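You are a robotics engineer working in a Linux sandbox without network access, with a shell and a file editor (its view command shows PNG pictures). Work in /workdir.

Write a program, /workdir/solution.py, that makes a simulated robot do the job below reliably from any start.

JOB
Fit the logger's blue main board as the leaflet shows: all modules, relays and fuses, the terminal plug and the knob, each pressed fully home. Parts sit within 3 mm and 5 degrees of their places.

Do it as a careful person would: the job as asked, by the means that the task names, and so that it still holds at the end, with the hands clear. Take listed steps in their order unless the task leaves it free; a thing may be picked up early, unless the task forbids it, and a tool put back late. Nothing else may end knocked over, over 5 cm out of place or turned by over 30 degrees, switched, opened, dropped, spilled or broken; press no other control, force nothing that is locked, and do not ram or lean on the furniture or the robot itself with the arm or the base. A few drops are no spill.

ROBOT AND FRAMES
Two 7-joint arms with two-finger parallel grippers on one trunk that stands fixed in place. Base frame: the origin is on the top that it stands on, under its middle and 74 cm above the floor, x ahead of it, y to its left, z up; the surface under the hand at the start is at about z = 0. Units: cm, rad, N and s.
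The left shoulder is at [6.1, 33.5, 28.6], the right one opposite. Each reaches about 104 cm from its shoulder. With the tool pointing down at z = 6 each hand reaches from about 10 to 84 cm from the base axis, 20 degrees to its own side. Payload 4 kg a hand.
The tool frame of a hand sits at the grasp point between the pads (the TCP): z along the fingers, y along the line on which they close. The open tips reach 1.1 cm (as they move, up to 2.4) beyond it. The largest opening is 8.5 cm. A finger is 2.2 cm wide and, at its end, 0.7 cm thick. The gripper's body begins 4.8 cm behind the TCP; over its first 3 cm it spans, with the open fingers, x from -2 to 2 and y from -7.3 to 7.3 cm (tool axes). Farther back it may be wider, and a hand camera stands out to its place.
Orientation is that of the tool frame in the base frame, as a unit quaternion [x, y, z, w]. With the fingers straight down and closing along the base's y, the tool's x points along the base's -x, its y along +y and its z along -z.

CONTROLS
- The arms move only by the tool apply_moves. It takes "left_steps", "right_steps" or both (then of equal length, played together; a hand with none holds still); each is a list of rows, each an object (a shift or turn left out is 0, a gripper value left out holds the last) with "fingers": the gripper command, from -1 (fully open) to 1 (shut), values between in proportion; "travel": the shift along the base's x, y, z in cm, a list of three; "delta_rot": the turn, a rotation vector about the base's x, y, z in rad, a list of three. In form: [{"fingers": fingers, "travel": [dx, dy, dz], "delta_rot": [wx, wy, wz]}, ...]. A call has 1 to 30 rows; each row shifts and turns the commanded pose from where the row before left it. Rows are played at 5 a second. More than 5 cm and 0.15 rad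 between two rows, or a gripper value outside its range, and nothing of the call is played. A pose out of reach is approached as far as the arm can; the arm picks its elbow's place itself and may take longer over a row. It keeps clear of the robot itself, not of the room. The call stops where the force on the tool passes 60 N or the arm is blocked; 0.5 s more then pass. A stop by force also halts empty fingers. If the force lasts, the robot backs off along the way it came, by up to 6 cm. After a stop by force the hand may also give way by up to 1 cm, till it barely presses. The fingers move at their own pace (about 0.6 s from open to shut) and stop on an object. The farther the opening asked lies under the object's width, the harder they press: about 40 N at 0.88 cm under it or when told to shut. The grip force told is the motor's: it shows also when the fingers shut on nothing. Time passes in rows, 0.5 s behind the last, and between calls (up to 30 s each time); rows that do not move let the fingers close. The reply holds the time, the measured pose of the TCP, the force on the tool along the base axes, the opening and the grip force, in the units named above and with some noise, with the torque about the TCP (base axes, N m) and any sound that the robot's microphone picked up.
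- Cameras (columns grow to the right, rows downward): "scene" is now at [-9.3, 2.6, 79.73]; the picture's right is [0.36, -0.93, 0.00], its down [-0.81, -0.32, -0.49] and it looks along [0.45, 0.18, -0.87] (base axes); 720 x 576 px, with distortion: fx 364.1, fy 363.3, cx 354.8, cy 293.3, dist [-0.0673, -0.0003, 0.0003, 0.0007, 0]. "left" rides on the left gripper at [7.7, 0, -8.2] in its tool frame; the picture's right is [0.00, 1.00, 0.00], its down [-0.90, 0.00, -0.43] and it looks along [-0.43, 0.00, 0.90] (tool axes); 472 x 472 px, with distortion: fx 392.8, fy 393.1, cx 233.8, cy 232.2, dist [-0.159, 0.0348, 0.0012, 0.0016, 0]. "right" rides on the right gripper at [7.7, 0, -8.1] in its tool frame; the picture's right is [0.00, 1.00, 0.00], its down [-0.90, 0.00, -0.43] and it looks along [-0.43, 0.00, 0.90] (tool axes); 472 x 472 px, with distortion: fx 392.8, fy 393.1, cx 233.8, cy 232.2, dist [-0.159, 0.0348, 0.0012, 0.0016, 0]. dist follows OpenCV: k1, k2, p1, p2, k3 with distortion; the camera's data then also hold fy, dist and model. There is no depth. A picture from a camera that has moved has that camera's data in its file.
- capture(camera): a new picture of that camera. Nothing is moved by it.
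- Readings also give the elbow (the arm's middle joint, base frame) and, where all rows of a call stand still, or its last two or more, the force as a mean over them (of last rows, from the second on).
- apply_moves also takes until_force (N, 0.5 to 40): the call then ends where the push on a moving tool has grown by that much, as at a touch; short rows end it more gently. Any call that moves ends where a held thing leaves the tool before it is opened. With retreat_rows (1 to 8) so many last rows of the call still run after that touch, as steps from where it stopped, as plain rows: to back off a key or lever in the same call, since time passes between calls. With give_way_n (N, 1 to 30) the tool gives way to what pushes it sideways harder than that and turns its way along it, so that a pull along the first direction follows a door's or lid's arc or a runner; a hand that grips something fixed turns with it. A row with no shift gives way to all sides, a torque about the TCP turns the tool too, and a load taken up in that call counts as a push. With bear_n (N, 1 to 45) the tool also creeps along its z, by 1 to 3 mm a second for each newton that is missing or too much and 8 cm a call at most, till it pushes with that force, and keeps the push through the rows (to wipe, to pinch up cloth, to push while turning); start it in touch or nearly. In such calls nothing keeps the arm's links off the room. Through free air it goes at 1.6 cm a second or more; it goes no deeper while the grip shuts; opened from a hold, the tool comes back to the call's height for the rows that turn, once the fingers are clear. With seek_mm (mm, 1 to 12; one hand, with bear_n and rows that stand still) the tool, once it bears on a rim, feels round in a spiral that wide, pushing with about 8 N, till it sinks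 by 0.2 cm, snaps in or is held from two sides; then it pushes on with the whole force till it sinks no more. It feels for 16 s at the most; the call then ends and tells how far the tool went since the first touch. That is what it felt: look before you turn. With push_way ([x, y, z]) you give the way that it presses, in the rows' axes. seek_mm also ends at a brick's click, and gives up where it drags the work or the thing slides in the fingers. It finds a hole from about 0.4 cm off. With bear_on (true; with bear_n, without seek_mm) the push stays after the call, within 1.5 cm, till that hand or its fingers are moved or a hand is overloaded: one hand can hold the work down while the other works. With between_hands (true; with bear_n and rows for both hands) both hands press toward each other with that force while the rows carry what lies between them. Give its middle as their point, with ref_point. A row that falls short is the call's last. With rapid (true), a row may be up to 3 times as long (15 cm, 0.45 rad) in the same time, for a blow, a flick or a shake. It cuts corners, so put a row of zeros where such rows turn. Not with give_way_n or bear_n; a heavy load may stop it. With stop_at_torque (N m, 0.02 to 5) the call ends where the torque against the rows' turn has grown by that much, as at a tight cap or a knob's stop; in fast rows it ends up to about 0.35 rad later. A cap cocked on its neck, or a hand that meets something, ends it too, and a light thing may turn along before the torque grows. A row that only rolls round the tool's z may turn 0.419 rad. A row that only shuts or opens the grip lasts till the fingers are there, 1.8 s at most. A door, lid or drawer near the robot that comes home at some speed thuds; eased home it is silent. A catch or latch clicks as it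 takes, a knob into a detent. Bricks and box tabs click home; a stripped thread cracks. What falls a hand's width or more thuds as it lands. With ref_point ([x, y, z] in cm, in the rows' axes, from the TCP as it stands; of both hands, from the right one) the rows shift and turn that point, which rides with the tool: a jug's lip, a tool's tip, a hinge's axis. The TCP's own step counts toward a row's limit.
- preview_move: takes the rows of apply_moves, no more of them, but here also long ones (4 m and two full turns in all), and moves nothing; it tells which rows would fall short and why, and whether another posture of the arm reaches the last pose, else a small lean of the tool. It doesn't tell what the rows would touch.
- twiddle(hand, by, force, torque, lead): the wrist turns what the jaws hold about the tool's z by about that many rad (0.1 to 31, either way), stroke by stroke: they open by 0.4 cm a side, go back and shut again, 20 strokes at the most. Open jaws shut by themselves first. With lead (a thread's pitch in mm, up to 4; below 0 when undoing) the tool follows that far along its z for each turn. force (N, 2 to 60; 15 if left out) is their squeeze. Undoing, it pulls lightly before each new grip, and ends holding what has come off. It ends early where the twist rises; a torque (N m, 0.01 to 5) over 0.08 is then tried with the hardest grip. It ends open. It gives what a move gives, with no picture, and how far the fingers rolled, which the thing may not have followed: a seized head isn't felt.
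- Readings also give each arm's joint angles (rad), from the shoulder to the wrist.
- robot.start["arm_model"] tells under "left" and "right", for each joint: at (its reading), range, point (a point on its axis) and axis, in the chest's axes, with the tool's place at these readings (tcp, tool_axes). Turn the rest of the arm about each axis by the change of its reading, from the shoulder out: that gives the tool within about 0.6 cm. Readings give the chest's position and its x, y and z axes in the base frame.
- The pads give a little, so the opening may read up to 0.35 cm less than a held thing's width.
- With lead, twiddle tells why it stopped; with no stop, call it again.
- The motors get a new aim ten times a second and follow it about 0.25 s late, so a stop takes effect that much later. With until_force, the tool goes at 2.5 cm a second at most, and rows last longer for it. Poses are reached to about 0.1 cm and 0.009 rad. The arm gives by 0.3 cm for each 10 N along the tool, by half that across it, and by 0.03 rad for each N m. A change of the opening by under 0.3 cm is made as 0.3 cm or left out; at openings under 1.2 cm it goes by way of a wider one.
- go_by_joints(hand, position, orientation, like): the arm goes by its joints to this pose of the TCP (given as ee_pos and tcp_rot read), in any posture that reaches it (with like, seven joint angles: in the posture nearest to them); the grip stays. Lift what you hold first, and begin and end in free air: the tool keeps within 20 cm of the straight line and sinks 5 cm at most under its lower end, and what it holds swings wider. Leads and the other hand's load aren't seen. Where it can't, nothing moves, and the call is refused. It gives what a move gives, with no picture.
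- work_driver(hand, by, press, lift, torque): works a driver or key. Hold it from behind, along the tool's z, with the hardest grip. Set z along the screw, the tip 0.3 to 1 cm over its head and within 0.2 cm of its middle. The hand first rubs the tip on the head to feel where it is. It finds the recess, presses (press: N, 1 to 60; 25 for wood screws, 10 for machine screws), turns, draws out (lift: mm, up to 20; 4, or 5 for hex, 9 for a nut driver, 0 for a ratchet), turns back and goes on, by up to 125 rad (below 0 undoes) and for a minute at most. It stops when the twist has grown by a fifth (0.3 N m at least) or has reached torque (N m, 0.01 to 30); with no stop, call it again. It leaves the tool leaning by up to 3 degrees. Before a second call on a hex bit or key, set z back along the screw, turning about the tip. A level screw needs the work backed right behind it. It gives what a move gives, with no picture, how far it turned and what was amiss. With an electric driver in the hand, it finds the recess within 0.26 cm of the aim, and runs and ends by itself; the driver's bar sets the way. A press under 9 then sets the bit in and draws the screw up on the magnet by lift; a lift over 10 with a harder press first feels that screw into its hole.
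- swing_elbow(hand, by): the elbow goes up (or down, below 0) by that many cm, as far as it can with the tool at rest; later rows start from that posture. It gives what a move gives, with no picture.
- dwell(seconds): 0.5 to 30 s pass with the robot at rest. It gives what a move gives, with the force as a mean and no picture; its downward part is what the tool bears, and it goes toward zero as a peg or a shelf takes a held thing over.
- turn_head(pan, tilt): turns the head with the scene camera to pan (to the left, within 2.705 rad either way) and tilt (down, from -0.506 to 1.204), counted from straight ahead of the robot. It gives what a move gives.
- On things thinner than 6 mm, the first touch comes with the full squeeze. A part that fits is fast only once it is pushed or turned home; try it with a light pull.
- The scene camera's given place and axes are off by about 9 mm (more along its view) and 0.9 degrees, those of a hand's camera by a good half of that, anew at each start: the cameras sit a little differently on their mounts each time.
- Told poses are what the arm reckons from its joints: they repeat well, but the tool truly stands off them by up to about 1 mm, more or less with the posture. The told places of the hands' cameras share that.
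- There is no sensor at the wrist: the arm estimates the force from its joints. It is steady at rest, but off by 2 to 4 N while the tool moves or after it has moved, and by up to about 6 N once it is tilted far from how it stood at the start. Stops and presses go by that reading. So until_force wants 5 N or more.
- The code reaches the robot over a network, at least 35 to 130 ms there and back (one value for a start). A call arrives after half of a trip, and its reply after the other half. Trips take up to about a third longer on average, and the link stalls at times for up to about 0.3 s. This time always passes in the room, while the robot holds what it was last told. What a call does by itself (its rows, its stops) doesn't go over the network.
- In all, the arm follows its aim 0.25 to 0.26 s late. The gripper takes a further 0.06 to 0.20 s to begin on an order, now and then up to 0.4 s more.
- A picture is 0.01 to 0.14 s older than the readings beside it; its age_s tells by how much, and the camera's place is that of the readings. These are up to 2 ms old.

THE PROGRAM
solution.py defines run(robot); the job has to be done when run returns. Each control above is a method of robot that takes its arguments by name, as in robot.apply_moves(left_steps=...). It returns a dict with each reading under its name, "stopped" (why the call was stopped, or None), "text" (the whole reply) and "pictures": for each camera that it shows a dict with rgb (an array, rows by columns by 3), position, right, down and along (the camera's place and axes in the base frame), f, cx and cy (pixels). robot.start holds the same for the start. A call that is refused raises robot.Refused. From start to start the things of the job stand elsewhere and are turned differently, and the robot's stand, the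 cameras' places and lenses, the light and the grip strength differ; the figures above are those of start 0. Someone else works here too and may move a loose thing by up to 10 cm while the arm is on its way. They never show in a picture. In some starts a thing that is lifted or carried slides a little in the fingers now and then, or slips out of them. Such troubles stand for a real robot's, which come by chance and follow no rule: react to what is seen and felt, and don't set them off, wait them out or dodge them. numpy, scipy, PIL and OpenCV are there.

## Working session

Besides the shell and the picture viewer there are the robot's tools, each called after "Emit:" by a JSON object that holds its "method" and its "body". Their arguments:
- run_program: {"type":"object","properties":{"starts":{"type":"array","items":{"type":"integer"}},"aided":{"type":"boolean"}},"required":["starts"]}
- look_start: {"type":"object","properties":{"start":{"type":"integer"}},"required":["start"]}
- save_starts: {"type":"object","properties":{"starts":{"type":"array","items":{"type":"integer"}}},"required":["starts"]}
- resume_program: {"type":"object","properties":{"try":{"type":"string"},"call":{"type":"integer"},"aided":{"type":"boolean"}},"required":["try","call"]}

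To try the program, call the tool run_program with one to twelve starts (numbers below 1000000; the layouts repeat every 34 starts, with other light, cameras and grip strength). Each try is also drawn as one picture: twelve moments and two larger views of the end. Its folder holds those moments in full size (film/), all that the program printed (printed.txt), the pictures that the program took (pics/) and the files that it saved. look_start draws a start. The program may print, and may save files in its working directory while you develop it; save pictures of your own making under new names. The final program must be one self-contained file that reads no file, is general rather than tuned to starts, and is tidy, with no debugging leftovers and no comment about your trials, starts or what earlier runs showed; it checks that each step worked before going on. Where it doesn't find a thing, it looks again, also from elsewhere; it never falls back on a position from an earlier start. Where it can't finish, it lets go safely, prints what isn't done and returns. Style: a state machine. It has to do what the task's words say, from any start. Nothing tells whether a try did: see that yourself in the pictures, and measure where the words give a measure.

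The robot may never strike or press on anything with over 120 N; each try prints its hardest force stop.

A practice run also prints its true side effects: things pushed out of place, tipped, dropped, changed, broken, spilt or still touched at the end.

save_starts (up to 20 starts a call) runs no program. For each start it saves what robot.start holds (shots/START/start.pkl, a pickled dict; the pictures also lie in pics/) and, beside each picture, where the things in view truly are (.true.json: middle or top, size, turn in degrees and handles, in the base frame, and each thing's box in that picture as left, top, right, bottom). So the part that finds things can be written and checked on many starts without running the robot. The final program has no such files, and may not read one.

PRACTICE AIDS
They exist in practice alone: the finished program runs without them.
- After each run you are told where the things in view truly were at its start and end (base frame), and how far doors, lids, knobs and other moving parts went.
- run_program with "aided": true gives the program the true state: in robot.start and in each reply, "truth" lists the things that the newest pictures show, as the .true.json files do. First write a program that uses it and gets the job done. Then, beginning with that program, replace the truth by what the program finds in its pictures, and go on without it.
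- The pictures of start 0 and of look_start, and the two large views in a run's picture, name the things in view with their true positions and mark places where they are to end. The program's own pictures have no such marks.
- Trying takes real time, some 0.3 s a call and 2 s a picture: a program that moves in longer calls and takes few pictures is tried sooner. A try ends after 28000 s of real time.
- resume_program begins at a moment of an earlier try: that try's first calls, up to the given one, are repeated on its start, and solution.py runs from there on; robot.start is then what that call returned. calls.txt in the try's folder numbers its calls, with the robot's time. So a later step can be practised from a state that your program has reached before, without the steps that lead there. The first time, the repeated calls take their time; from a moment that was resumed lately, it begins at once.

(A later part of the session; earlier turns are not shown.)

```bash
cd /workdir; cat src/50_world.py src/55_plan.py
```

```text
# ---------------------------------------------------------------------------- what is where

TABLE_TOP = Boxes.of([(-200, 200, -200, 200, -20, 0)])
STAND_SLOTS = [flat_pose(0, y, 0, 0.56) for y in (-2, 2)]
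SURE, LIKELY = 0.58, 0.4    # scores of sightings
NEAR_BOARD = looseness(np.eye(4), (0.3, 0.3, 0.1), (0.004, 0.004, 0.02))
ON_STAND = looseness(np.eye(4), (0.3, 0.3, 0.03), (0.001, 0.001, 0.1))


@dataclass(eq=False)
class Station:
    """A pose in which a part rests: on the "table", "propped" up, in the "stand" or in the "board"."""
    place: np.ndarray
    where: str = "table"
    cost: float = 0.0


@dataclass(eq=False)
class Thing:
    """A thing at a place; checked once close views have told how it lies and which way round."""
    kind: Kind
    place: np.ndarray
    where: str = "table"
    checked: bool = False

    @property
    def middle(self):
        return carry(self.place, self.kind.model.middle)

    @property
    def solid(self):
        return self.kind.model.solid.moved(self.place)

    def overlaps(self, other, depth):
        return self.solid.clearance(np.eye(4)[None], other.solid)[0] < -depth


def resting(kind, place):
    """The nearest pose in which a thing rests on the table, if it is near enough to be that; else None."""
    up, middle = place[2, :3], carry(place, kind.model.middle)
    side = max((twin[:3, :3] @ side for side in kind.sides for twin in kind.twins), key=lambda side: side @ up)
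    laid = kind.model.laid(lifting(place[:3, :3] @ side) @ place[:3, :3], *middle[:2])
    slant, lift = np.arccos(min(side @ up, 1)), middle[2] - carry(laid, kind.model.middle)[2]
    return laid if slant < 0.04 + 0.12 / kind.model.radius and abs(lift) < 0.22 else None


class World:
    """The room, the board with the steps that are fitted, the loose things, and where looking may pay."""

    def __init__(self):
        self.table = self.leaflet = self.board = None
        self.walls, self.loose, self.fitted = Boxes(), [], set()
        self.interest = np.zeros(CELLS.shape[:2], np.float32)

    def seat(self, step):
        name, x, y = STEPS[step]
        return self.board @ flat_pose(x, y, 0, KINDS[name].home)

    def assembly(self):
        """The board and what is fitted on it."""
        board = [] if self.board is None else [Thing(BOARD_KIND, self.board)]
        return board + [Thing(KINDS[STEPS[step][0]], self.seat(step)) for step in sorted(self.fitted)]

    def things(self, without=None):
        return self.assembly() + [thing for thing in self.loose if thing is not without]

    def of_kind(self, kind):
        return [thing for thing in self.loose if thing.kind is kind]

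    def wanted(self):
        """The kinds that should lie about, each as many times as it should."""
        return [KINDS["stand"], *(KINDS[name] for step, (name, _, _) in enumerate(STEPS) if step not in self.fitted)]

    def missing(self):
        return [kind for kind in dict.fromkeys(self.wanted()) if len(self.of_kind(kind)) < self.wanted().count(kind)]

    def leaflet_box(self, margin):
        return Boxes() if self.leaflet is None else LEAFLET.moved(self.leaflet).grown(margin)

    def obstacles(self, without=None):
        return Boxes.join([TABLE_TOP, MAST, self.walls, self.leaflet_box(1.0),
                           *(thing.solid for thing in self.things(without))])

    def goals(self, step):
        return [Station(self.seat(step) @ twin, "board") for twin in KINDS[STEPS[step][0]].twins]

    def slots(self, kind):
        """Where a fuse can stand upright."""
        return [Station(stand.place @ slot @ twin, "stand") for stand in self.of_kind(KINDS["stand"])[-1:]
                for slot in STAND_SLOTS for twin in kind.twins if kind in FUSES]

    def seen(self, picture, leaflet=True):
        """The pixels that show the table top or things on it."""
        hidden = np.zeros(picture.size[::-1], np.uint8)
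        paint_boxes(hidden, picture, Boxes.join([picture.blind, self.leaflet_box(0.3) if leaflet else Boxes()]), 1)
        paint_balls(hidden, picture, picture.limbs, 1)
        return (hidden == 0) & self.table.mask(picture, 1.0)

    def evidence(self, picture, without=None):
        return Evidence(picture, self.seen(picture), self.things(without))

    def place_leaflet(self, picture, before=None):
        seen = self.seen(picture.behind(BOARD.hull.grown(0.7).moved(self.board)), leaflet=False)
        self.leaflet = find_leaflet(picture, seen, self.table, self.board, before)

    def place_board(self, picture):
        """Looks for the board all over a picture; returns the sighting if it is there."""
        evidence = Evidence(picture, self.seen(picture, leaflet=False))
        found = [search([evidence], BOARD_KIND, point, ON_TABLE) for point in evidence.seeds(BOARD_KIND, DECK, 2)]
        best = max(found, key=lambda sighting: sighting.merit, default=None)
        if best is None or best.gain < 300:
            return None
        self.board = best.place
        return best

    def note_spots(self, pictures):
        """Makes what the head camera can't explain worth a look, and in a lesser way what it can't see."""
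        views = [self.evidence(picture) for picture in pictures]
        strange = np.max([lookup(view.picture, cv2.erode(view.strange, np.ones((2, 2), np.uint8)), CELLS + 0.7 * EZ)
                          for view in views], axis=0)
        hidden = ~np.any([lookup(view.picture, view.seen, CELLS) for view in views], axis=0)
        near = np.linalg.norm(CELLS - self.board[:3, 3], axis=2) < 52
        free = Boxes.join([MAST, self.leaflet_box(0.5)]).distance(CELLS).min(1).reshape(hidden.shape) > 0
        self.interest = ((strange.clip(0, 1) * (0.1 + near) + 0.02 * hidden * near + 0.001 + 0.002 * near)
                         * free * (self.table.inset(CELLS) > 3)).astype(np.float32)

    def hint(self, point, reach, worth=0.1):
        self.interest += worth * (np.linalg.norm((CELLS - point)[..., :2], axis=2) < reach)

    def best_spot(self, least):
        """The point of the table most worth a look, unless none is worth the least."""
        worth = cv2.GaussianBlur(self.interest, (0, 0), 6) * 226
        return CELLS[np.unravel_index(worth.argmax(), worth.shape)] if worth.max() > least else None

    def tick_off(self, point, picture=None):
        self.interest[np.linalg.norm(CELLS - point, axis=2) < 9] *= 0.3
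        if picture is not None:
            inner = cv2.erode(self.seen(picture).astype(np.uint8), np.ones((41, 41), np.uint8), borderValue=0)
            self.interest[(lookup(picture, inner, CELLS) > 0) & (np.linalg.norm(CELLS - picture.eye, axis=2) < 45)] = 0

    def forget(self, thing):
        if thing in self.loose:
            self.loose.remove(thing)

    def plain(self, picture, point):
        """Whether a picture looks down on a point from near enough to judge what lies there."""
        way = picture.eye - point
        return np.linalg.norm(way) < 48 and unit(way)[2] > 0.55 and picture.shows(point, 8)[0]

    def observe(self, picture, busy=None):
        """Confirms or forgets the loose things in a picture, but for a busy one, and adds new ones."""
        bare = Evidence(picture, self.seen(picture), self.assembly())
        for thing in [thing for thing in self.loose if thing is not busy and self.plain(picture, thing.middle)]:
            if bare.judge(thing.kind, thing.place).in_view > 0.95:
                sighting = examine([bare], thing.kind, thing.place, ON_TABLE)
                if sighting.quality < 0:
                    self.forget(thing)
                    self.hint(thing.middle, 11)
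                elif sighting.score > SURE and not thing.checked:
                    thing.place = sighting.place
        evidence, board = self.evidence(picture), BOARD.hull.moved(self.board)
        found = [search([evidence], kind, point, ON_TABLE) for kind in dict.fromkeys(self.wanted())
                 for point in evidence.seeds(kind, 0.8, 3) if self.plain(picture, point) and board.distance(point) > 0]
        for sighting in sorted(found, key=lambda sighting: -sighting.merit):
            thing = Thing(sighting.kind, sighting.place)
            if sighting.score > SURE and not any(thing.overlaps(other, 0.25) for other in self.things()):
                self.loose.append(thing)

    def confirm(self, part, picture):
        """Whether a part is still in its place; the place is then made to suit this picture."""
        view = self.evidence(picture, part)
        prior = ON_TABLE if part.where == "table" else looseness(np.eye(4), (0.1, 0.1, 0.03), (0.01, 0.01, 0.02))
        sighting = examine([view], part.kind, part.place, prior)
        if sighting.fit.support < 0.35 or view.judge(part.kind, sighting.place).quality < 0:
            return False
        part.place = sighting.place
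        return True

    def settle(self, part, step, pictures):
        """Tells what a measured part rests on."""
        part.checked, laid = True, resting(part.kind, part.place)
        if laid is not None:
            part.place, part.where = fit_pose(pictures, part.kind.model, laid, ON_TABLE, (3, 2, 2)).place, "table"
            return
        part.where = "propped"
        for station in self.goals(step) + self.slots(part.kind):
            step = difference(part.place, station.place, station.place[:3, 3])
            if np.hypot(*step[:2]) < 0.3 and step[2] < part.kind.lead - 0.2 and np.linalg.norm(step[3:]) < 0.27:
                part.where = station.where

    def follow_board(self, picture):
        """Makes the board's place suit a close picture; returns its motion, or None if it isn't there."""
        picture = picture.behind(*(thing.solid.grown(0.1) for thing in self.assembly()[1:]))
        fit = fit_pose([picture], BOARD, self.board, NEAR_BOARD, (7, 4, 3, 2))
        if fit.support < 0.45:
            return None
        motion, self.board = fit.place @ inverse(self.board), fit.place
        return motion

    def follow_stand(self, picture):
        """The same for the fuse stand."""
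        for stand in self.of_kind(KINDS["stand"])[-1:]:
            fit = fit_pose([picture], stand.kind.model, stand.place, ON_STAND, (7, 4, 3, 2))
            if fit.support > 0.45:
                motion, stand.place = fit.place @ inverse(stand.place), fit.place
                return motion
        return None

    def is_home(self, step, picture):
        """Whether a slanting picture shows a step's part at the bottom of its socket."""
        kind, seat = KINDS[STEPS[step][0]], self.seat(step)
        others = [thing.solid for thing in self.assembly()[1:] if not np.allclose(thing.place, seat)]
        picture = picture.behind(BOARD.solid.moved(self.board).grown(-0.1), *others)
        prior = looseness(seat, (0.02, 0.02, 0.5), (0.03, 0.03, 0.02))
        fit = fit_pose([picture], kind.model, seat, prior, (7, 4, 3, 2), None)
        return fit.support > 0.4 and abs(fit.place[2, 3] - seat[2, 3]) < 0.2

    def measure(self, part, pictures):
        """Fits a part freely in several pictures; returns the sighting, and its lead over the part's double."""
        kind, views = part.kind, [self.evidence(picture, part) for picture in pictures]
        sighting = examine(views, kind, part.place, ANYWHERE)
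        if sighting.score < 0.7:
            points = [min(view.seeds(kind, part.middle[2], 3), key=lambda point: np.linalg.norm(point - part.middle),
                          default=part.middle) for view in views]
            eyes = np.array([picture.eye for picture in pictures])
            other = search(views, kind, crossing(eyes, unit(points - eyes)), ANYWHERE)
            sighting = max(sighting, other, key=lambda sighting: sighting.merit)
        if kind.double is None:
            return sighting, np.inf
        double = examine(views, kind, sighting.place @ kind.double, ANYWHERE)
        lead = sum(preference(view, kind.model, (sighting.place, double.place)) for view in views)
        return (sighting, lead) if lead > 0 else (double, -lead)
# ---------------------------------------------------------------------------- planning grips and transfers

GAPE = 1.0          # how much wider than a part the fingers open
STANDOFF = 5.5      # the hand comes and goes straight from this far above a part
STEEPEST = 1.15     # the farthest that the tool leans from straight down
HANDLING = 2.0      # the cost of setting a part down on the way
EASY = 3.0          # a move that costs less isn't worth improving
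SOCKETS = ("stand", "board")
CAMERA_LINE = unit(np.array([-7.7, 0, 9.5]))


@dataclass
class Move:
    """One arm takes a part to a station; grip is the tool's pose in the part's frame."""
    hand: str
    grip: np.ndarray
    width: float
    postures: tuple
    end: Station
    cost: float
    key: tuple


@lru_cache(None)
def approaches(kind):
    """Each way to come at a kind: the clasps, and the tool poses with the tips at their middles."""
    clasps, tools = [], []
    for clasp_, angle, side in itertools.product(kind.clasps, np.radians(np.arange(0, 360, 5)), (1, -1)):
        along = level(angle)
        rotation = np.array([np.cross(side * EZ, along), side * EZ, along]).T
        clasps.append(clasp_)
        tools.append(clasp_.frame @ pose(rotation, -along * tip_reach(clasp_.width)))
    return clasps, np.array(tools)


class Planner:
    """Chooses arm, grip and stations for one part; spaces hold everything but that part."""

    def __init__(self, kind, spaces, postures, table, banned=()):
        self.kind, self.spaces, self.now, self.table, self.banned = kind, spaces, postures, table, banned
        self.boxes = next(iter(spaces.values())).boxes
        self.clasps, self.tools = approaches(kind)
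        self.awkward, self.reach = lru_cache(None)(self._awkward), lru_cache(None)(self._reach)

    def _awkward(self, station):
        """The cost of each approach at a station (inf where the hand can't be there)."""
        tools = station.place @ self.tools
        lean, roll = np.arccos(np.clip(-tools[:, 2, 2], -1, 1)), np.abs(tools[:, 2, 1])
        cost = 0.9 * lean ** 2 + 0.4 * lean + 3 * roll + 0.5 * np.array([clasp_.dislike for clasp_ in self.clasps])
        if station.where in SOCKETS:
            cost += 0.8 * lean + 0.5 * np.abs(np.arccos(np.clip(-tools[:, 2, :3] @ CAMERA_LINE, -1, 1)) - 0.7)
        cost[(lean > STEEPEST) | (roll > 0.65)] = np.inf
        open_ = np.nonzero(np.isfinite(cost))[0]
        gaps = self.boxes.near(station.place[:3, 3], 25).clearance(tools[open_], body_boxes(3.0), 1.5) if len(open_) else 0
        cost[open_] += np.where(gaps > -0.4, 0.25 * (1.5 - gaps), np.inf)
        return cost

    def _reach(self, station, index, hand):
        """Postures above a station from which an arm can make an approach, with their strain."""
        tool, space = station.place @ self.tools[index], self.spaces[hand]
        if space.hand_gap(tool, body_boxes(3.0))[0] < -0.4:
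            return np.empty((0, 7)), np.empty(0)
        return space.postures([raised(tool, STANDOFF), tool], hand_boxes(3.0, 0.3))

    def pads(self, index, stations):
        """Slides the pads over a clasp as far as the surroundings allow: the best grip and its cost."""
        clasp_, tool, margin = self.clasps[index], self.tools[index], self.kind.margin
        middle = clasp_.frame[:3, 3]
        around = Boxes.join([self.kind.model.solid.grown(-0.04)]
                            + [self.boxes.moved(inverse(station.place)).near(middle, 7) for station in stations])
        fingers = finger_boxes(clasp_.width + 2 * margin, clasp_.width + GAPE).grown(margin)
        steps = np.linspace(-0.96, 0.96, 25)
        face = carry(clasp_.frame, np.array(list(itertools.product(steps, steps, [0]))) * clasp_.half)
        across, along = ((face - middle) @ tool[:3, :3])[:, [0, 2]].T
        shifts = np.linspace(-1.2, 1.2, 17)

        def grips(depths):
            out = np.tile(tool, (len(shifts), 1, 1))
            out[:, :3, 3] += np.outer(shifts, tool[:3, 0]) + np.outer(depths, tool[:3, 2])
            return out

        clear, blocked = np.full(len(shifts), along.min()), np.full(len(shifts), min(along.max(), 2.6 + along.min()))
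        for _ in range(7):
            depths = (clear + blocked) / 2
            free = around.clearance(grips(depths), fingers, 0.01) > 0
            clear, blocked = np.where(free, depths, clear), np.where(free, blocked, depths)
        covered = (np.abs(across - shifts[:, None]) < 1.1) & (along < clear[:, None])
        area = covered.mean(1) * 4 * clasp_.half[0] * clasp_.half[1]
        centres = covered @ face / np.maximum(covered.sum(1), 1)[:, None]
        off_axis = np.abs((centres * (1, 1, 0)) @ np.cross(EZ, tool[:3, 1]))
        cost = 0.6 / np.sqrt(area + 1e-6) + 0.6 * off_axis + 0.1 * np.abs(shifts)
        best = cost.argmin()
        return (grips(clear)[best], cost[best]) if area[best] > 0.06 else (None, np.inf)

    def passage(self, hand, station, grip, width):
        """The standoff from which the open hand has a straight way to a grip: above it, else behind it; or None."""
        tool, shape = station.place @ grip, hand_boxes(width, 0.3, 0.02, width + GAPE)
        for way in (EZ, tool[:3, 2] / tool[2, 2])[:1 if station.where in SOCKETS else 2]:
            tools = [pose(place=way * height) @ tool for height in (0, 0.4, 1, 2, 3.5, STANDOFF)]
            if self.spaces[hand].hand_gap(tools, shape).min() > 0:
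                return tools[-1]
        return None

    def transfer(self, start, end, limit=np.inf):
        """The cheapest move between two stations that costs less than the limit, or None."""
        best, costs = None, self.awkward(start) + self.awkward(end) + end.cost
        for index in np.argsort(costs)[:90]:
            if costs[index] + 1.2 >= limit or (best and costs[index] > costs.min() + 1.5 + 0.2 * best.cost):
                break
            grip, width = None, self.clasps[index].width
            for hand in self.spaces:
                if (hand, index) in self.banned or not all(len(self.reach(s, index, hand)[0]) for s in (start, end)):
                    continue
                (first, first_strain), (last, last_strain) = (self.reach(s, index, hand) for s in (start, end))
                pairs = (np.abs(first[:, None] - last) @ (0.2, 0.2, 0.2, 0.1, 0.2, 0.25, 0.08) + last_strain
                         + (first_strain + 0.15 * np.abs(first - self.now[hand]).max(1))[:, None])
                if costs[index] + pairs.min() + 0.2 >= limit:
                    continue
                if grip is None:
                    grip, grip_cost = self.pads(index, (start, end))
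                if grip is None:
                    break
                cost = costs[index] + pairs.min() + grip_cost
                if cost < limit and all(self.passage(hand, s, grip, width) is not None for s in (start, end)):
                    a, b = np.unravel_index(pairs.argmin(), pairs.shape)
                    best, limit = Move(hand, grip, width, (first[a], last[b]), end, cost, (hand, index)), cost
        return best

    def cheapest(self, start, ends, limit=np.inf):
        best = None
        for end in ends:
            if not best or best.cost > EASY:
                best = self.transfer(start, end, best.cost if best else limit) or best
        return best

    def free_spots(self, start, goal, count):
        """Roomy points of the table, not far off the way between two points, with their costs."""
        spots = CELLS[::2, ::2][self.table.inset(CELLS[::2, ::2]) > 12]
        room = self.boxes[1:].distance(spots + 0.3 * EZ).min(1) - self.kind.model.radius
        tall = next(iter(self.spaces.values())).large.distance(spots + 5 * EZ).min(1)
        bases = np.array([np.linalg.norm((spots - space.chain.shoulder)[:, :2], axis=1)
                          for space in self.spaces.values()])
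        cost = (0.012 * (np.linalg.norm(spots - start, axis=1) + np.linalg.norm(spots - goal, axis=1))
                + 0.15 * np.maximum(7 - room, 0) + 0.04 * np.maximum(18 - tall, 0)
                + 0.015 * np.maximum(np.abs(bases - 48) - 12, 0).sum(0) + 0.05 * np.maximum(22 - bases.min(0), 0)
                + 0.05 * np.maximum(22 - np.linalg.norm(spots, axis=1), 0))
        cost[(room < 3) | (bases.min(0) < 13) | (np.linalg.norm(spots, axis=1) < 14)] = np.inf
        cost -= cost.min()
        for _ in range(count):
            best = cost.argmin()
            if np.isfinite(cost[best]):
                yield spots[best], cost[best]
                cost = np.where(np.linalg.norm(spots - spots[best], axis=1) < 11, np.inf, cost)

    def on_table(self, spots, ups):
        """Stations on the table, spot by spot."""
        return [[Station(self.kind.model.laid(turn(EZ * yaw) @ lifting(up), *spot[:2]), "table", cost + 1 - up[2])
                 for up in ups for yaw in np.arange(8) * np.pi / 4] for spot, cost in spots]

    def detour(self, start, groups, onward, limit):
        """The first of two moves by way of a station, and the cost of both; groups are tried until one serves."""
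        best = None
        for group in groups:
            firsts = [self.transfer(start, station, limit - HANDLING - 2) for station in group]
            for first in sorted(filter(None, firsts), key=lambda move: move.cost)[:4]:
                rest = onward(first.end, limit - HANDLING - first.cost)
                if first.cost + HANDLING + rest < limit:
                    best, limit = first, first.cost + HANDLING + rest
            if best:
                break
        return best, limit

    def set_aside(self, hand, place, grip, width):
        """A move that lays a held part on the table: on one of its sides if that can be done, else as it hangs."""
        spots = list(self.free_spots(place[:3, 3], place[:3, 3], 6))
        for ups in (self.kind.sides, [place[2, :3]]):
            for group in self.on_table(spots, ups):
                moves = []
                for station in group:
                    tool = station.place @ grip
                    if self.passage(hand, station, grip, width) is not None:
                        q, cost = self.spaces[hand].postures([raised(tool, STANDOFF), tool], hand_boxes(3.0, 0.3))
                        cost += station.cost + 2 * tool[2, 2] + 0.4 * np.abs(q - self.now[hand]).sum(1)
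                        moves += [Move(hand, grip, width, (None, a), station, b, None) for a, b in zip(q, cost)]
                if moves:
                    return min(moves, key=lambda move: move.cost)
        return None

    def plan(self, start, goals, slots=()):
        """The next move toward one of the goals: straight there, or to a station on the way; else None."""
        spots = list(self.free_spots(start.place[:3, 3], goals[0].place[:3, 3], 6))
        upright = [slots] if slots else self.on_table(spots, [up for up in self.kind.sides if up[2] > 0.99])

        def straight(station, limit):
            move = self.cheapest(station, goals, limit)
            return move.cost if move else np.inf

        def within_two(station, limit):
            least = min(straight(station, limit), limit)
            least = self.detour(station, upright[:2], straight, least)[1]
            return least if least < limit else np.inf

        best = self.cheapest(start, goals)
        limit = best.cost if best else np.inf
        for groups, onward in ((upright, straight), (self.on_table(spots, self.kind.sides), within_two)):
            if limit > (2 * HANDLING + 3 if onward is straight else 16):
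                move, limit = self.detour(start, groups[:2] if best else groups, onward, limit)
                best = move or best
        return best
```

```bash
cd /workdir; cat src/60_rig.py src/65_moves.py
```

```text
# ---------------------------------------------------------------------------- the robot

HANDS = ("left", "right")
OTHER = {"left": "right", "right": "left"}
DOWN = [0.0, 0.0, -1.0]


class Setback(Exception):
    """A move or a check did not come out as it should."""


class Dropped(Setback):
    """The part has left the fingers."""


class Unreachable(Setback):
    """No arm can get there."""


class Rig:
    """The robot's controls, with its latest readings and the calibrated mounts of its cameras."""

    def __init__(self, robot):
        self.robot, self.reply, self.snapped = robot, robot.start, False
        chest = np.array(robot.start["chest position"])
        self.chains = {hand: Chain(robot.start["arm_model"][hand], chest) for hand in HANDS}
        self.mounts = {camera: np.eye(4) for camera in (*HANDS, "scene")}
        self.gains = dict.fromkeys(self.mounts)
        self.cameras = {hand: inverse(self.tool(hand)) @ Picture(robot.start["pictures"][hand]).told for hand in HANDS}

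    def call(self, control, **arguments):
        try:
            self.reply = getattr(self.robot, control)(**arguments)
        except self.robot.Refused as refusal:
            raise Setback(f"{control} was refused: {refusal}") from None
        self.snapped |= "snap" in str(self.reply.get("heard"))
        stopped = self.reply["stopped"]
        if stopped and "left the tool" in stopped:
            raise Dropped(stopped)
        return stopped

    def posture(self, hand):
        return np.array(self.reply[hand + "_joint angles"])

    def tool(self, hand):
        return pose(Rotation.from_quat(self.reply[hand + "_tcp_rot"]).as_matrix(), self.reply[hand + "_ee_pos"])

    def width(self, hand):
        return float(np.clip(self.reply[hand + "_width"], 0, FULL_OPENING))

    def push(self, hand):
        """How hard the tool is pressed upward."""
        return self.reply[hand + "_contact_force"][2]

    def picture(self, camera):
        hands = [hand_boxes(self.width(hand), 0.15)[:8] if hand == camera else hand_boxes(self.width(hand), 1.0)
                 for hand in HANDS]
        blind = Boxes.join([MAST.grown(0.3), *(boxes.moved(self.tool(hand)) for hand, boxes in zip(HANDS, hands))])
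        limbs = np.vstack([arm_balls(self.chains[hand], self.posture(hand))[:-2] for hand in HANDS]) + (0, 0, 0, 0.4)
        data = self.robot.capture(camera=camera)["pictures"][camera]
        picture = Picture(data, self.mounts[camera], self.gains[camera], blind, limbs)
        self.gains[camera] = picture.gain
        return picture

    def turn_head(self, pan):
        self.call("turn_head", pan=float(pan), tilt=1.1)

    def rows(self, hand, rows, **options):
        return self.call("apply_moves", **{hand + "_steps": rows}, **options)

    def open(self, hand, width):
        """Sets the fingers; a width of 0 shuts them with full force."""
        if width == 0 or abs(width - self.width(hand)) > 0.25:
            self.rows(hand, [{"fingers": float(np.clip(1 - 2 * width / FULL_OPENING, -1, 1))}])

    def glide(self, hand, target, step=1.5, **options):
        """Moves the tool straight to a pose; tells why it stopped, if it did."""
        tool = self.tool(hand)
        shift, swing = np.split(difference(target, tool, tool[:3, 3]), 2)
        count = int(np.clip(np.ceil(max(np.linalg.norm(shift) / step, np.linalg.norm(swing) / 0.08)), 1, 30))
        return self.rows(hand, [{"travel": (shift / count).tolist(), "delta_rot": (swing / count).tolist()}] * count,
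                         **options)

    def sink(self, hand, target, force):
        """Glides down to a pose in two legs, the last one slow; tells why it stopped, if it met something."""
        way = self.tool(hand)[:3, 3] - target[:3, 3]
        near = pose(place=way * min(1, 1.5 / np.linalg.norm(way))) @ target
        return self.glide(hand, near, 0.5, until_force=force) or self.glide(hand, target, 0.3, until_force=force)

    def ease_off(self, hand, free_push):
        """Takes the load off a tool that presses down."""
        for _ in range(3):
            load = self.push(hand) - free_push
            if load > 5:
                self.rows(hand, [{"travel": [0.0, 0.0, min(load / 35, 1.5)]}])

    def take_posture(self, hand, q):
        tool = self.chains[hand].tool_pose(q)
        stopped = self.call("go_by_joints", hand=hand, position=tool[:3, 3].tolist(), like=q.tolist(),
                            orientation=Rotation.from_matrix(tool[:3, :3]).as_quat().tolist())
        if stopped:
            raise Setback(stopped)
        if np.abs(self.posture(hand) - q).max() > 0.25:
            raise Setback("the arm took another posture than planned")
# ---------------------------------------------------------------------------- moving and looking

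CARRYING_FLOOR, EMPTY_FLOOR, UNSEEN_FLOOR = 5.0, 9.0, 30.0


@dataclass
class Hold:
    """A part in a hand; offset is its pose in the tool frame."""
    hand: str
    kind: Kind
    offset: np.ndarray
    width: float


def pinched(offset, grip):
    """A part's pose in the tool frame once the pads have centred it and turned it flat between them."""
    planned = inverse(grip)
    step = difference(offset, planned, planned[:3, 3])
    return nudge(step * (1, 0, 1, 0, 1, 0), planned[:3, 3]) @ planned


def view_poses(point, distance, slants):
    """Camera poses that look at a point from these angles off the vertical, from all sides and with all rolls."""
    eighths = np.arange(8) * np.pi / 4
    ways = [level(side) * np.sin(slant) + EZ * np.cos(slant) for slant in slants
            for side in (np.arange(12) * np.pi / 6 if slant else [0])]
    return np.array([pose(lifting(way).T @ turn(EZ * roll) @ turn(EX * np.pi), point + distance * way)
                     for way in ways for roll in eighths])


class Mover:
    """Moves the arms through what is known of the world; one works while the other is parked."""

    def __init__(self, rig, world):
        self.rig, self.world, self.rests, self.hold = rig, world, {}, None

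    def choose_rests(self):
        for hand in HANDS:
            rest = parked(Space(self.rig.chains[hand], self.world.obstacles(), np.empty((0, 4))))
            self.rests[hand] = self.rig.posture(hand) if rest is None else rest

    def space(self, hand, without=None, other_posture=None):
        other = OTHER[hand]
        balls = arm_balls(self.rig.chains[other], self.rests[other] if other_posture is None else other_posture)
        return Space(self.rig.chains[hand], self.world.obstacles(without), balls)

    def planner(self, kind, without=None, banned=()):
        return Planner(kind, {hand: self.space(hand, without) for hand in HANDS},
                       {hand: self.rig.posture(hand) for hand in HANDS}, self.world.table, banned)

    def holds(self, hand):
        return self.hold is not None and self.hold.hand == hand

    def held_place(self):
        return self.rig.tool(self.hold.hand) @ self.hold.offset

    def check_hold(self):
        if self.rig.width(self.hold.hand) < 0.4 * self.hold.width:
            raise Dropped("the fingers are empty")

    def shape(self, hand, margin):
        load = [self.hold.kind.model.solid.moved(self.hold.offset)] if self.holds(hand) else []
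        return Boxes.join([hand_boxes(self.rig.width(hand), margin), *load])

    def is_parked(self, hand):
        return np.abs(self.rig.posture(hand) - self.rests[hand]).max() < 0.1

    def route(self, hand, goal, floor=EMPTY_FLOOR):
        """Waypoints to a posture, kept low if the hand holds a part; or None."""
        space = self.space(hand, other_posture=self.rig.posture(OTHER[hand]))
        bands = [(CARRYING_FLOOR, 13), (CARRYING_FLOOR, np.inf)] if self.holds(hand) else [(floor, np.inf)]
        for band in bands:
            waypoints = Router(space, self.shape(hand, 0.2), self.rig.posture(hand), goal, *band).route()
            if waypoints:
                return waypoints
        return None

    def follow(self, hand, waypoints):
        for waypoint in waypoints:
            for q in between(self.rig.posture(hand), waypoint, 1.0)[1:]:
                self.rig.take_posture(hand, q)
                if self.holds(hand):
                    self.world.hint(self.held_place()[:3, 3], 12, 0.002)
                    self.check_hold()

    def park(self, *hands, floor=EMPTY_FLOOR):
        for hand in (*hands, *hands):
            if not self.is_parked(hand):
                self.follow(hand, self.route(hand, self.rests[hand], floor) or [])
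        if not all(self.is_parked(hand) for hand in hands):
            raise Setback("no route to park an arm")

    def travel(self, hand, goal):
        self.park(OTHER[hand])
        waypoints = self.route(hand, goal)
        if waypoints is None:
            raise Setback("no route for the arm")
        self.follow(hand, waypoints)

    def reach(self, options, without=None, margin=1.5, onward=0.0):
        """Goes to the cheapest of several (cost, hand, tool pose) from which the hand can sink by onward."""
        spaces, found = {hand: self.space(hand, without) for hand in HANDS}, []
        for cost, hand, tool in sorted(options, key=lambda option: option[0]):
            if len(found) >= 40 or (len(found) >= 4 and cost > min(found)[0] - 0.5):
                break
            tools, shape = [tool, raised(tool, -onward)][:1 + (onward > 0)], self.shape(hand, margin)
            if spaces[hand].hand_gap(tools, shape).min() > 0:
                q, strain = spaces[hand].postures(tools, shape)
                strain += 0.35 * np.abs(q - self.rig.posture(hand)).max(1) + 0.6 * (not self.is_parked(OTHER[hand]))
                found += [(cost + strain.min(), hand, q[strain.argmin()].tolist())] if len(q) else []
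        for _, hand, q in sorted(found)[:3]:
            self.park(OTHER[hand])
            waypoints = self.route(hand, np.array(q))
            if waypoints:
                self.follow(hand, waypoints)
                return hand
        raise Unreachable("no posture for the hand")

    def look(self, point, distance, slants, rate=None, hands=HANDS, without=None):
        """A hand's picture of a point with a free line of sight; rate gives the cost of each camera pose."""
        cameras = np.vstack([view_poses(point, distance * farther, slants) for farther in (1.0, 1.35)])
        costs = np.repeat((0.0, 1.5), len(cameras) // 2) + (rate(cameras) if rate else 0)
        around = self.world.obstacles(without)
        around = around[around.distance(point)[0] > 0.3]
        costs += 6 * (around.entry(point, cameras[:, :3, 3] - point).min(1) < 1)
        options = []
        for hand in hands:
            tools = cameras @ inverse(self.rig.cameras[hand] @ self.rig.mounts[hand])
            high = self.shape(hand, 0).bottoms(tools) > 4.3
            options += [(cost + 1 + tool[2, 2], hand, tool) for cost, tool in zip(costs[high], tools[high])]
        return self.rig.picture(self.reach(options))
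```

```bash
cd /workdir; cat src/70_job.py
```

```text
# ---------------------------------------------------------------------------- the job

PATIENCE = 14       # setbacks allowed for each step
CLOSE, FAR = 17.0, 30.0     # how far a hand camera stays from what it measures, and from what it looks for
CLEAR_LEAD = 0.12   # the lead over its double that tells which way round a part lies
ROUGH_BOARD = looseness(np.eye(4), (1.0, 1.0, 1.0), (0.03, 0.03, 0.1))
FLAT_BOARD = looseness(np.eye(4), (3.0, 3.0, 0.02), (0.0005, 0.0005, 0.2))
KNOWN_BOARD = looseness(np.eye(4), (0.02, 0.02, 0.02), (0.0005, 0.0005, 0.0005))
FINGERS_DOWN = pose(turn(EY * np.pi))


class Job:
    """The state machine: each state does one stage of the job, checks it and returns the next state."""

    def __init__(self, robot):
        self.rig, self.world = Rig(robot), World()
        self.mover = Mover(self.rig, self.world)
        self.pan = robot.start["head pan, tilt"][0]
        self.step = self.part = self.move = self.fixture = self.trouble = None
        self.setbacks, self.banned, self.duds = 0, set(), []

    def run(self):
        state = self.survey
        while state is not None:
            try:
                state = state()
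            except Setback as setback:
                self.setbacks, self.trouble = self.setbacks + 1, setback
                state = self.after_setback(state)

    def after_setback(self, state):
        if isinstance(self.trouble, Dropped):
            self.mover.hold = None
        if self.setbacks > PATIENCE:
            return self.finish
        return state if self.step is None else self.recover

    @property
    def kind(self):
        return KINDS[STEPS[self.step][0]]

    # -------------------------------------------------------------- getting to know the table

    def scan(self):
        """Head pictures to both sides and, last, of the middle."""
        pictures = []
        for side in (-0.8, 0.8, 0.0):
            self.rig.turn_head(self.pan + side)
            pictures.append(self.rig.picture("scene"))
        return pictures

    def place_room(self, pictures):
        world = self.world
        world.table = Table(pictures)
        sighting = next(filter(None, map(world.place_board, pictures[::-1])), None)
        if sighting:
            world.place_leaflet(pictures[-1])
        world.walls = world.table.walls(world.leaflet)
        return sighting

    def survey(self):
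        """Finds table, board and leaflet with the head camera and parks the arms."""
        sighting = self.place_room(self.scan())
        self.mover.choose_rests()
        self.mover.park(*HANDS, floor=UNSEEN_FLOOR)
        if not sighting:
            raise Setback("the main board is not to be seen")
        self.pan = heading(self.world.board[:3, 3] - HEAD[:3])
        if not self.place_room(self.scan()) or self.world.leaflet is None:
            raise Setback("the main board or the leaflet is not to be seen")
        return self.calibrate

    def calibrate_hand(self, hand):
        rig, world, tried, pictures, fits = self.rig, self.world, [], [], []

        def novelty(cameras):
            turns = [np.einsum("nij,ij->n", cameras[:, :3, :3], picture.pose[:3, :3]) for picture in tried]
            return sum(4 * np.exp(trace - 3) for trace in turns)

        for _ in range(7):
            picture = self.mover.look(world.board[:3, 3] + 2.5 * EZ, 27, (0.55,) if pictures else (0, 0.3, 0.55),
                                      novelty, (hand,))
            tried.append(picture)
            view = Evidence(picture, world.seen(picture))
            sighting = search([view], BOARD_KIND, world.board[:3, 3] + DECK * EZ, ROUGH_BOARD, 0.7)
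            if sighting.fit.support > 0.5:
                pictures.append(picture)
                fits.append(sighting.fit)
                flat = flat_pose(*sighting.place[:2, 3], heading(sighting.place[:3, 0]))
                rig.mounts[hand], world.board = calibrate(pictures, fits, flat, FLAT_BOARD)
            if len(fits) == 4:
                break
        misses = [difference(picture.told @ rig.mounts[hand] @ inverse(picture.pose) @ fit.place, world.board,
                             world.board[:3, 3])[:3] for picture, fit in zip(pictures, fits)]
        if len(fits) < 4 or np.abs(misses).max() > 0.3:
            raise Setback(f"the {hand} camera's pictures of the board do not agree")

    def calibrate(self):
        """Works out from pictures of the board how each camera sits on its mount."""
        rig, world = self.rig, self.world
        for hand in HANDS:
            self.calibrate_hand(hand)
        self.mover.park(*HANDS)
        pictures, board = self.scan(), world.board
        sighting = search([Evidence(pictures[-1], world.seen(pictures[-1]))], BOARD_KIND, board[:3, 3] + DECK * EZ,
                          ROUGH_BOARD)
        rig.mounts["scene"] = calibrate(pictures[-1:], [sighting.fit], board, KNOWN_BOARD)[0]
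        for picture in pictures:
            picture.pose = picture.told @ rig.mounts["scene"]
        world.place_leaflet(pictures[-1], world.leaflet)
        world.table = Table(pictures)
        world.walls = world.table.walls(world.leaflet)
        world.note_spots(pictures)
        return self.take_stock

    def look_at(self, spot):
        """Notes what lies round a spot of the table; returns the picture, unless no hand gets there."""
        try:
            picture = self.mover.look(spot + EZ, FAR, (0, 0.35, 0.7), lambda cameras: 3 * (1 + cameras[:, 2, 2]))
        except Unreachable:
            self.world.tick_off(spot)
            return None
        self.world.observe(picture)
        self.world.tick_off(spot, picture)
        return picture

    def take_stock(self):
        """Looks at all that stands out from the mat."""
        while self.world.missing() and (spot := self.world.best_spot(1.5)) is not None:
            self.look_at(spot)
        return self.next_step

    def review_room(self):
        """Follows the board and the leaflet if they have been moved."""
        world, before = self.world, self.world.board
        picture = self.rig.picture("scene")
        in_view = picture.shows(carry(before, BOARD.points[::40])).mean()
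        if world.place_board(picture) and np.abs(difference(world.board, before, before[:3, 3])).max() < 0.8:
            world.board = before
        world.place_leaflet(picture, world.leaflet)
        return picture, in_view

    # -------------------------------------------------------------- one step of the leaflet

    def next_step(self):
        """Takes up the first step that isn't done."""
        self.step = next((step for step in range(len(STEPS)) if step not in self.world.fitted), None)
        self.setbacks, self.banned, self.duds = 0, set(), []
        return self.final_check if self.step is None else self.find

    def suspect(self, picture, kind):
        """Notes something in a part's colours that doesn't lie flat on the table, unless it proved a dud."""
        for point in self.world.evidence(picture).seeds(kind, 1.2, 3):
            if self.world.plain(picture, point) and all(np.linalg.norm(point - dud) > 2.5 for dud in self.duds):
                self.world.loose.append(Thing(kind, kind.model.placed(np.eye(3), point), "propped"))
                return

    def look_for(self, kind):
        """Searches the likely spots, then what the head camera shows anew, then the rest of the table."""
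        world = self.world
        for least in (0.6, 0.6, 0.15):
            while not world.of_kind(kind) and (spot := world.best_spot(least)) is not None:
                picture = self.look_at(spot)
                if picture is not None and not world.of_kind(kind) and kind is self.kind:
                    self.suspect(picture, kind)
            if world.of_kind(kind):
                return
            self.mover.park(*HANDS)
            world.note_spots(self.scan())
            world.hint(world.board[:3, 3], 10, 0.01)
        self.duds = []
        raise Setback("it is nowhere to be seen")

    def find(self):
        """Picks out the part for this step."""
        self.look_for(self.kind)
        self.part = min(self.world.of_kind(self.kind), key=lambda thing: (not thing.checked, thing.where != "table"))
        return self.inspect

    def inspect(self):
        """Measures the part in close pictures until it is clear how it lies and which way round."""
        world, part, pictures = self.world, self.part, []

        def rate(cameras):
            ways = unit(cameras[:, :3, 3] - part.middle)
            cost = sum(8 * np.maximum(ways @ unit(picture.eye - part.middle) - 0.7, 0) for picture in pictures)
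            if part.kind.double is None or part.checked:
                return cost + 0 * ways[:, 0]
            telling = np.repeat([telling_apart(part.kind, part.place, eye) for eye in cameras[::8, :3, 3]], 8)
            return cost + 3 * (1 - telling / telling.max())

        pictures.append(self.mover.look(part.middle, CLOSE + 3, (0, 0.3, 0.6), lambda cameras: 3 + 3 * cameras[:, 2, 2],
                                        without=part))
        world.observe(pictures[0], None if part.where == "table" else part)
        if part not in world.loose:
            return self.find
        for _ in range(3):
            pictures.append(self.mover.look(part.middle, CLOSE, (0.5, 0.8, 1.1), rate, without=part))
            sighting, lead = world.measure(part, pictures)
            if sighting.score < LIKELY:
                self.duds.append(part.middle)
                world.forget(part)
                world.hint(part.middle, 11, 0.02)
                return self.find
            part.place = sighting.place
            if lead > CLEAR_LEAD:
                break
        world.settle(part, self.step, pictures)
        return self.press if part.where == "board" else self.plan

    def plan(self):
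        """Chooses the next move of the part."""
        world, part = self.world, self.part
        if part.kind in FUSES and not world.of_kind(KINDS["stand"]) and self.setbacks < 3:
            self.look_for(KINDS["stand"])
        self.review_room()
        planner = self.mover.planner(part.kind, part, self.banned)
        self.move = planner.plan(Station(part.place, part.where), world.goals(self.step), world.slots(part.kind))
        if self.move is None:
            self.banned = set()
            raise Setback("there is no way to take it")
        return self.pick

    def standoff(self, station, grip):
        """The tool pose from which the hand has a free way to the part at a station."""
        tool = self.mover.planner(self.kind, self.part).passage(self.move.hand, station, grip, self.move.width)
        if tool is None:
            raise Setback("there is no room for the fingers")
        return tool

    def pick(self):
        """Checks from above that the part is still there, grips it and lifts it."""
        rig, mover, world, part, move, hand = self.rig, self.mover, self.world, self.part, self.move, self.move.hand
        rig.open(hand, move.width + GAPE)
        mover.travel(hand, move.postures[0])
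        picture = rig.picture(hand)
        if not world.confirm(part, picture):
            return self.inspect
        world.observe(picture, part)
        tool = part.place @ move.grip
        rig.glide(hand, self.standoff(Station(part.place, part.where), move.grip))
        self.banned.add(move.key)
        if rig.sink(hand, tool, 10):
            raise Setback("the fingers met something on their way to the part")
        rig.open(hand, 0)
        if not -0.4 < rig.width(hand) - move.width < 0.25:
            rig.open(hand, move.width + GAPE)
            raise Setback("the fingers did not close on the part")
        mover.hold = Hold(hand, part.kind, pinched(inverse(rig.tool(hand)) @ part.place, move.grip), rig.width(hand))
        world.forget(part)
        world.hint(part.middle, 9, 0.005)
        if rig.glide(hand, raised(rig.tool(hand), STANDOFF)):
            raise Setback("the part would not lift")
        self.measure_hold(rig.picture(hand))
        self.banned.discard(move.key)
        return self.carry

    def measure_hold(self, picture):
        """Follows the part in the fingers."""
        mover, hold = self.mover, self.mover.hold
        mover.check_hold()
        tool = self.rig.tool(hold.hand)
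        fit = fit_held(picture, hold.kind, tool, mover.held_place())
        if fit.support < 0.3:
            raise Setback("the part is not in the fingers as it should be")
        hold.offset = inverse(tool) @ fit.place

    def carry(self):
        """Takes the part to above its next station."""
        end = self.move.end
        self.mover.travel(self.move.hand, self.move.postures[1])
        return self.insert if end.where in SOCKETS else self.set_down

    def let_go(self, station):
        """Opens the fingers and draws the hand back; the part is then at the station."""
        rig, mover, hand = self.rig, self.mover, self.move.hand
        place, grip = mover.held_place(), inverse(mover.hold.offset)
        clear = mover.planner(self.kind).passage(hand, Station(place, station.where), grip, self.move.width)
        mover.hold = None
        self.part = Thing(self.kind, station.place, station.where, checked=True)
        self.world.loose.append(self.part)
        rig.open(hand, self.move.width + GAPE)
        rig.glide(hand, raised(rig.tool(hand), STANDOFF) if clear is None else clear, 1.0)

    def set_down(self):
        """Lowers the part till it touches the table."""
        rig, mover, world, move, hand = self.rig, self.mover, self.world, self.move, self.move.hand
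        picture = rig.picture(hand)
        self.measure_hold(picture)
        world.observe(picture.behind(self.kind.model.hull.grown(0.3).moved(mover.held_place())))
        grip = inverse(mover.hold.offset)
        self.standoff(move.end, grip)
        free_push = rig.push(hand)
        rig.sink(hand, raised(move.end.place @ grip, 0.3), 8)
        rig.glide(hand, raised(rig.tool(hand), -0.7), 0.06, until_force=5)
        rig.ease_off(hand, free_push)
        if mover.held_place()[2, 3] - move.end.place[2, 3] > 0.5:
            raise Setback("something is under the part")
        self.let_go(move.end)
        return self.inspect

    def sight_socket(self):
        """Measures the held part and its socket in one picture; returns the pose in which the part is home."""
        world, end = self.world, self.move.end
        picture = self.rig.picture(self.move.hand)
        self.measure_hold(picture)
        picture = picture.behind(self.kind.model.solid.grown(0.1).moved(self.mover.held_place()))
        motion = world.follow_board(picture) if end.where == "board" else world.follow_stand(picture)
        if motion is None:
            raise Setback(f"the {end.where} is not where it was")
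        end.place = motion @ end.place
        return end.place

    def line_up(self, heights):
        """Brings the part down to each height over the rim of its socket, making up for the arm's errors."""
        hand, home = self.move.hand, self.move.end.place
        for height in heights:
            if self.rig.glide(hand, raised(home, self.kind.lead + height) @ inverse(self.mover.hold.offset), 0.8,
                              until_force=10):
                return

    def depth(self):
        """How far the held part is below the rim of its socket."""
        return self.move.end.place[2, 3] + self.kind.lead - self.mover.held_place()[2, 3]

    def insert(self):
        """Lines the part up over its socket and pushes it in; where it meets the rim, it looks again or feels."""
        rig, hand, end = self.rig, self.move.hand, self.move.end
        force = 7 if end.where == "stand" else 20 + 12 * (-rig.tool(hand)[2, 2] - 1)
        self.sight_socket()
        for attempt in range(4):
            self.standoff(end, inverse(self.mover.hold.offset))
            self.line_up([0.9])
            self.sight_socket()
            self.line_up([0.6, 0.4, 0.25])
            rig.snapped, free_push = False, rig.push(hand)
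            rig.glide(hand, raised(rig.tool(hand), self.depth() - self.kind.lead - force / 30), 0.08, until_force=force)
            if not rig.snapped and self.depth() < 0.3 and attempt:
                rig.ease_off(hand, free_push)
                rig.rows(hand, [{}] * 3, bear_n=force, seek_mm=2 + attempt, push_way=DOWN)
            rig.ease_off(hand, free_push)
            if rig.snapped or self.depth() > 0.3:
                self.let_go(end)
                return self.inspect if end.where == "stand" else self.verify if rig.snapped else self.press
        self.banned.add(self.move.key)
        raise Setback("the part does not go into its socket")

    def press(self):
        """Pushes the part home from above with the shut fingers."""
        rig, mover, model = self.rig, self.mover, self.kind.model
        top = self.world.seat(self.step) @ pose(place=(self.kind.clasps[0].frame[0, 3], 0, model.high[2]))
        tools = [(3 * abs(lean) + (quarter % 2 == 0), top @ pose(turn(EZ * quarter * np.pi / 2) @ turn(EY * lean))
                  @ FINGERS_DOWN @ pose(place=-EZ * tip_reach(0))) for quarter in range(4) for lean in (0, -0.3, 0.3)]
        for hand in HANDS:
            rig.open(hand, 0)
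        hand = mover.reach([(cost, hand, raised(tool, 4)) for cost, tool in tools for hand in HANDS], self.part, 0.1, 3.6)
        free_push = rig.push(hand)
        rig.glide(hand, raised(rig.tool(hand), -2.6), until_force=10)
        rig.glide(hand, raised(rig.tool(hand), -3.0), 0.1, until_force=34)
        rig.glide(hand, raised(rig.tool(hand), 5.0))
        return self.verify

    def verify(self):
        """Measures how the part sits on the board."""
        world, seat = self.world, self.world.seat(self.step)
        picture = self.mover.look(carry(seat, self.kind.model.middle), CLOSE, (0.75, 0.95), without=self.part)
        if world.follow_board(picture.behind(self.part.solid.grown(0.3))) is None:
            raise Setback("the board is not where it was")
        if not world.is_home(self.step, picture):
            raise Setback("the part is not home")
        world.forget(self.part)
        world.fitted.add(self.step)
        return self.next_step

    # -------------------------------------------------------------- setbacks and the end

    def back_off(self):
        """Raises each hand that is low over the table."""
        for hand in HANDS:
            tool = self.rig.tool(hand)
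            height = self.mover.shape(hand, 0).moved(tool).bottom()
            if height < 7:
                self.rig.glide(hand, raised(tool, 7.5 - height), 1.0, until_force=25)

    def recover(self):
        """Gets clear, lays down a part that is still held and starts the step anew."""
        mover, hold = self.mover, self.mover.hold
        self.back_off()
        self.review_room()
        if hold is None:
            return self.find
        mover.check_hold()
        self.move = mover.planner(hold.kind).set_aside(hold.hand, mover.held_place(), inverse(hold.offset), hold.width)
        if self.move is None:
            raise Setback("there is no place to lay the part down")
        return self.carry

    def final_check(self):
        """Looks over the whole board."""
        return self.finish

    def finish(self):
        """Lets go, takes the hands away and tells what is left undone."""
        try:
            self.back_off()
            self.mover.park(*HANDS)
        except Setback as setback:
            print(f"The arms could not be parked: {setback}.")
        undone = [name for step, (name, _, _) in enumerate(STEPS) if step not in self.world.fitted]
        print(f"Not fitted: {', '.join(undone)} ({self.trouble})." if undone else "All parts are fitted.")


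def run(robot):
    Job(robot).run()
```

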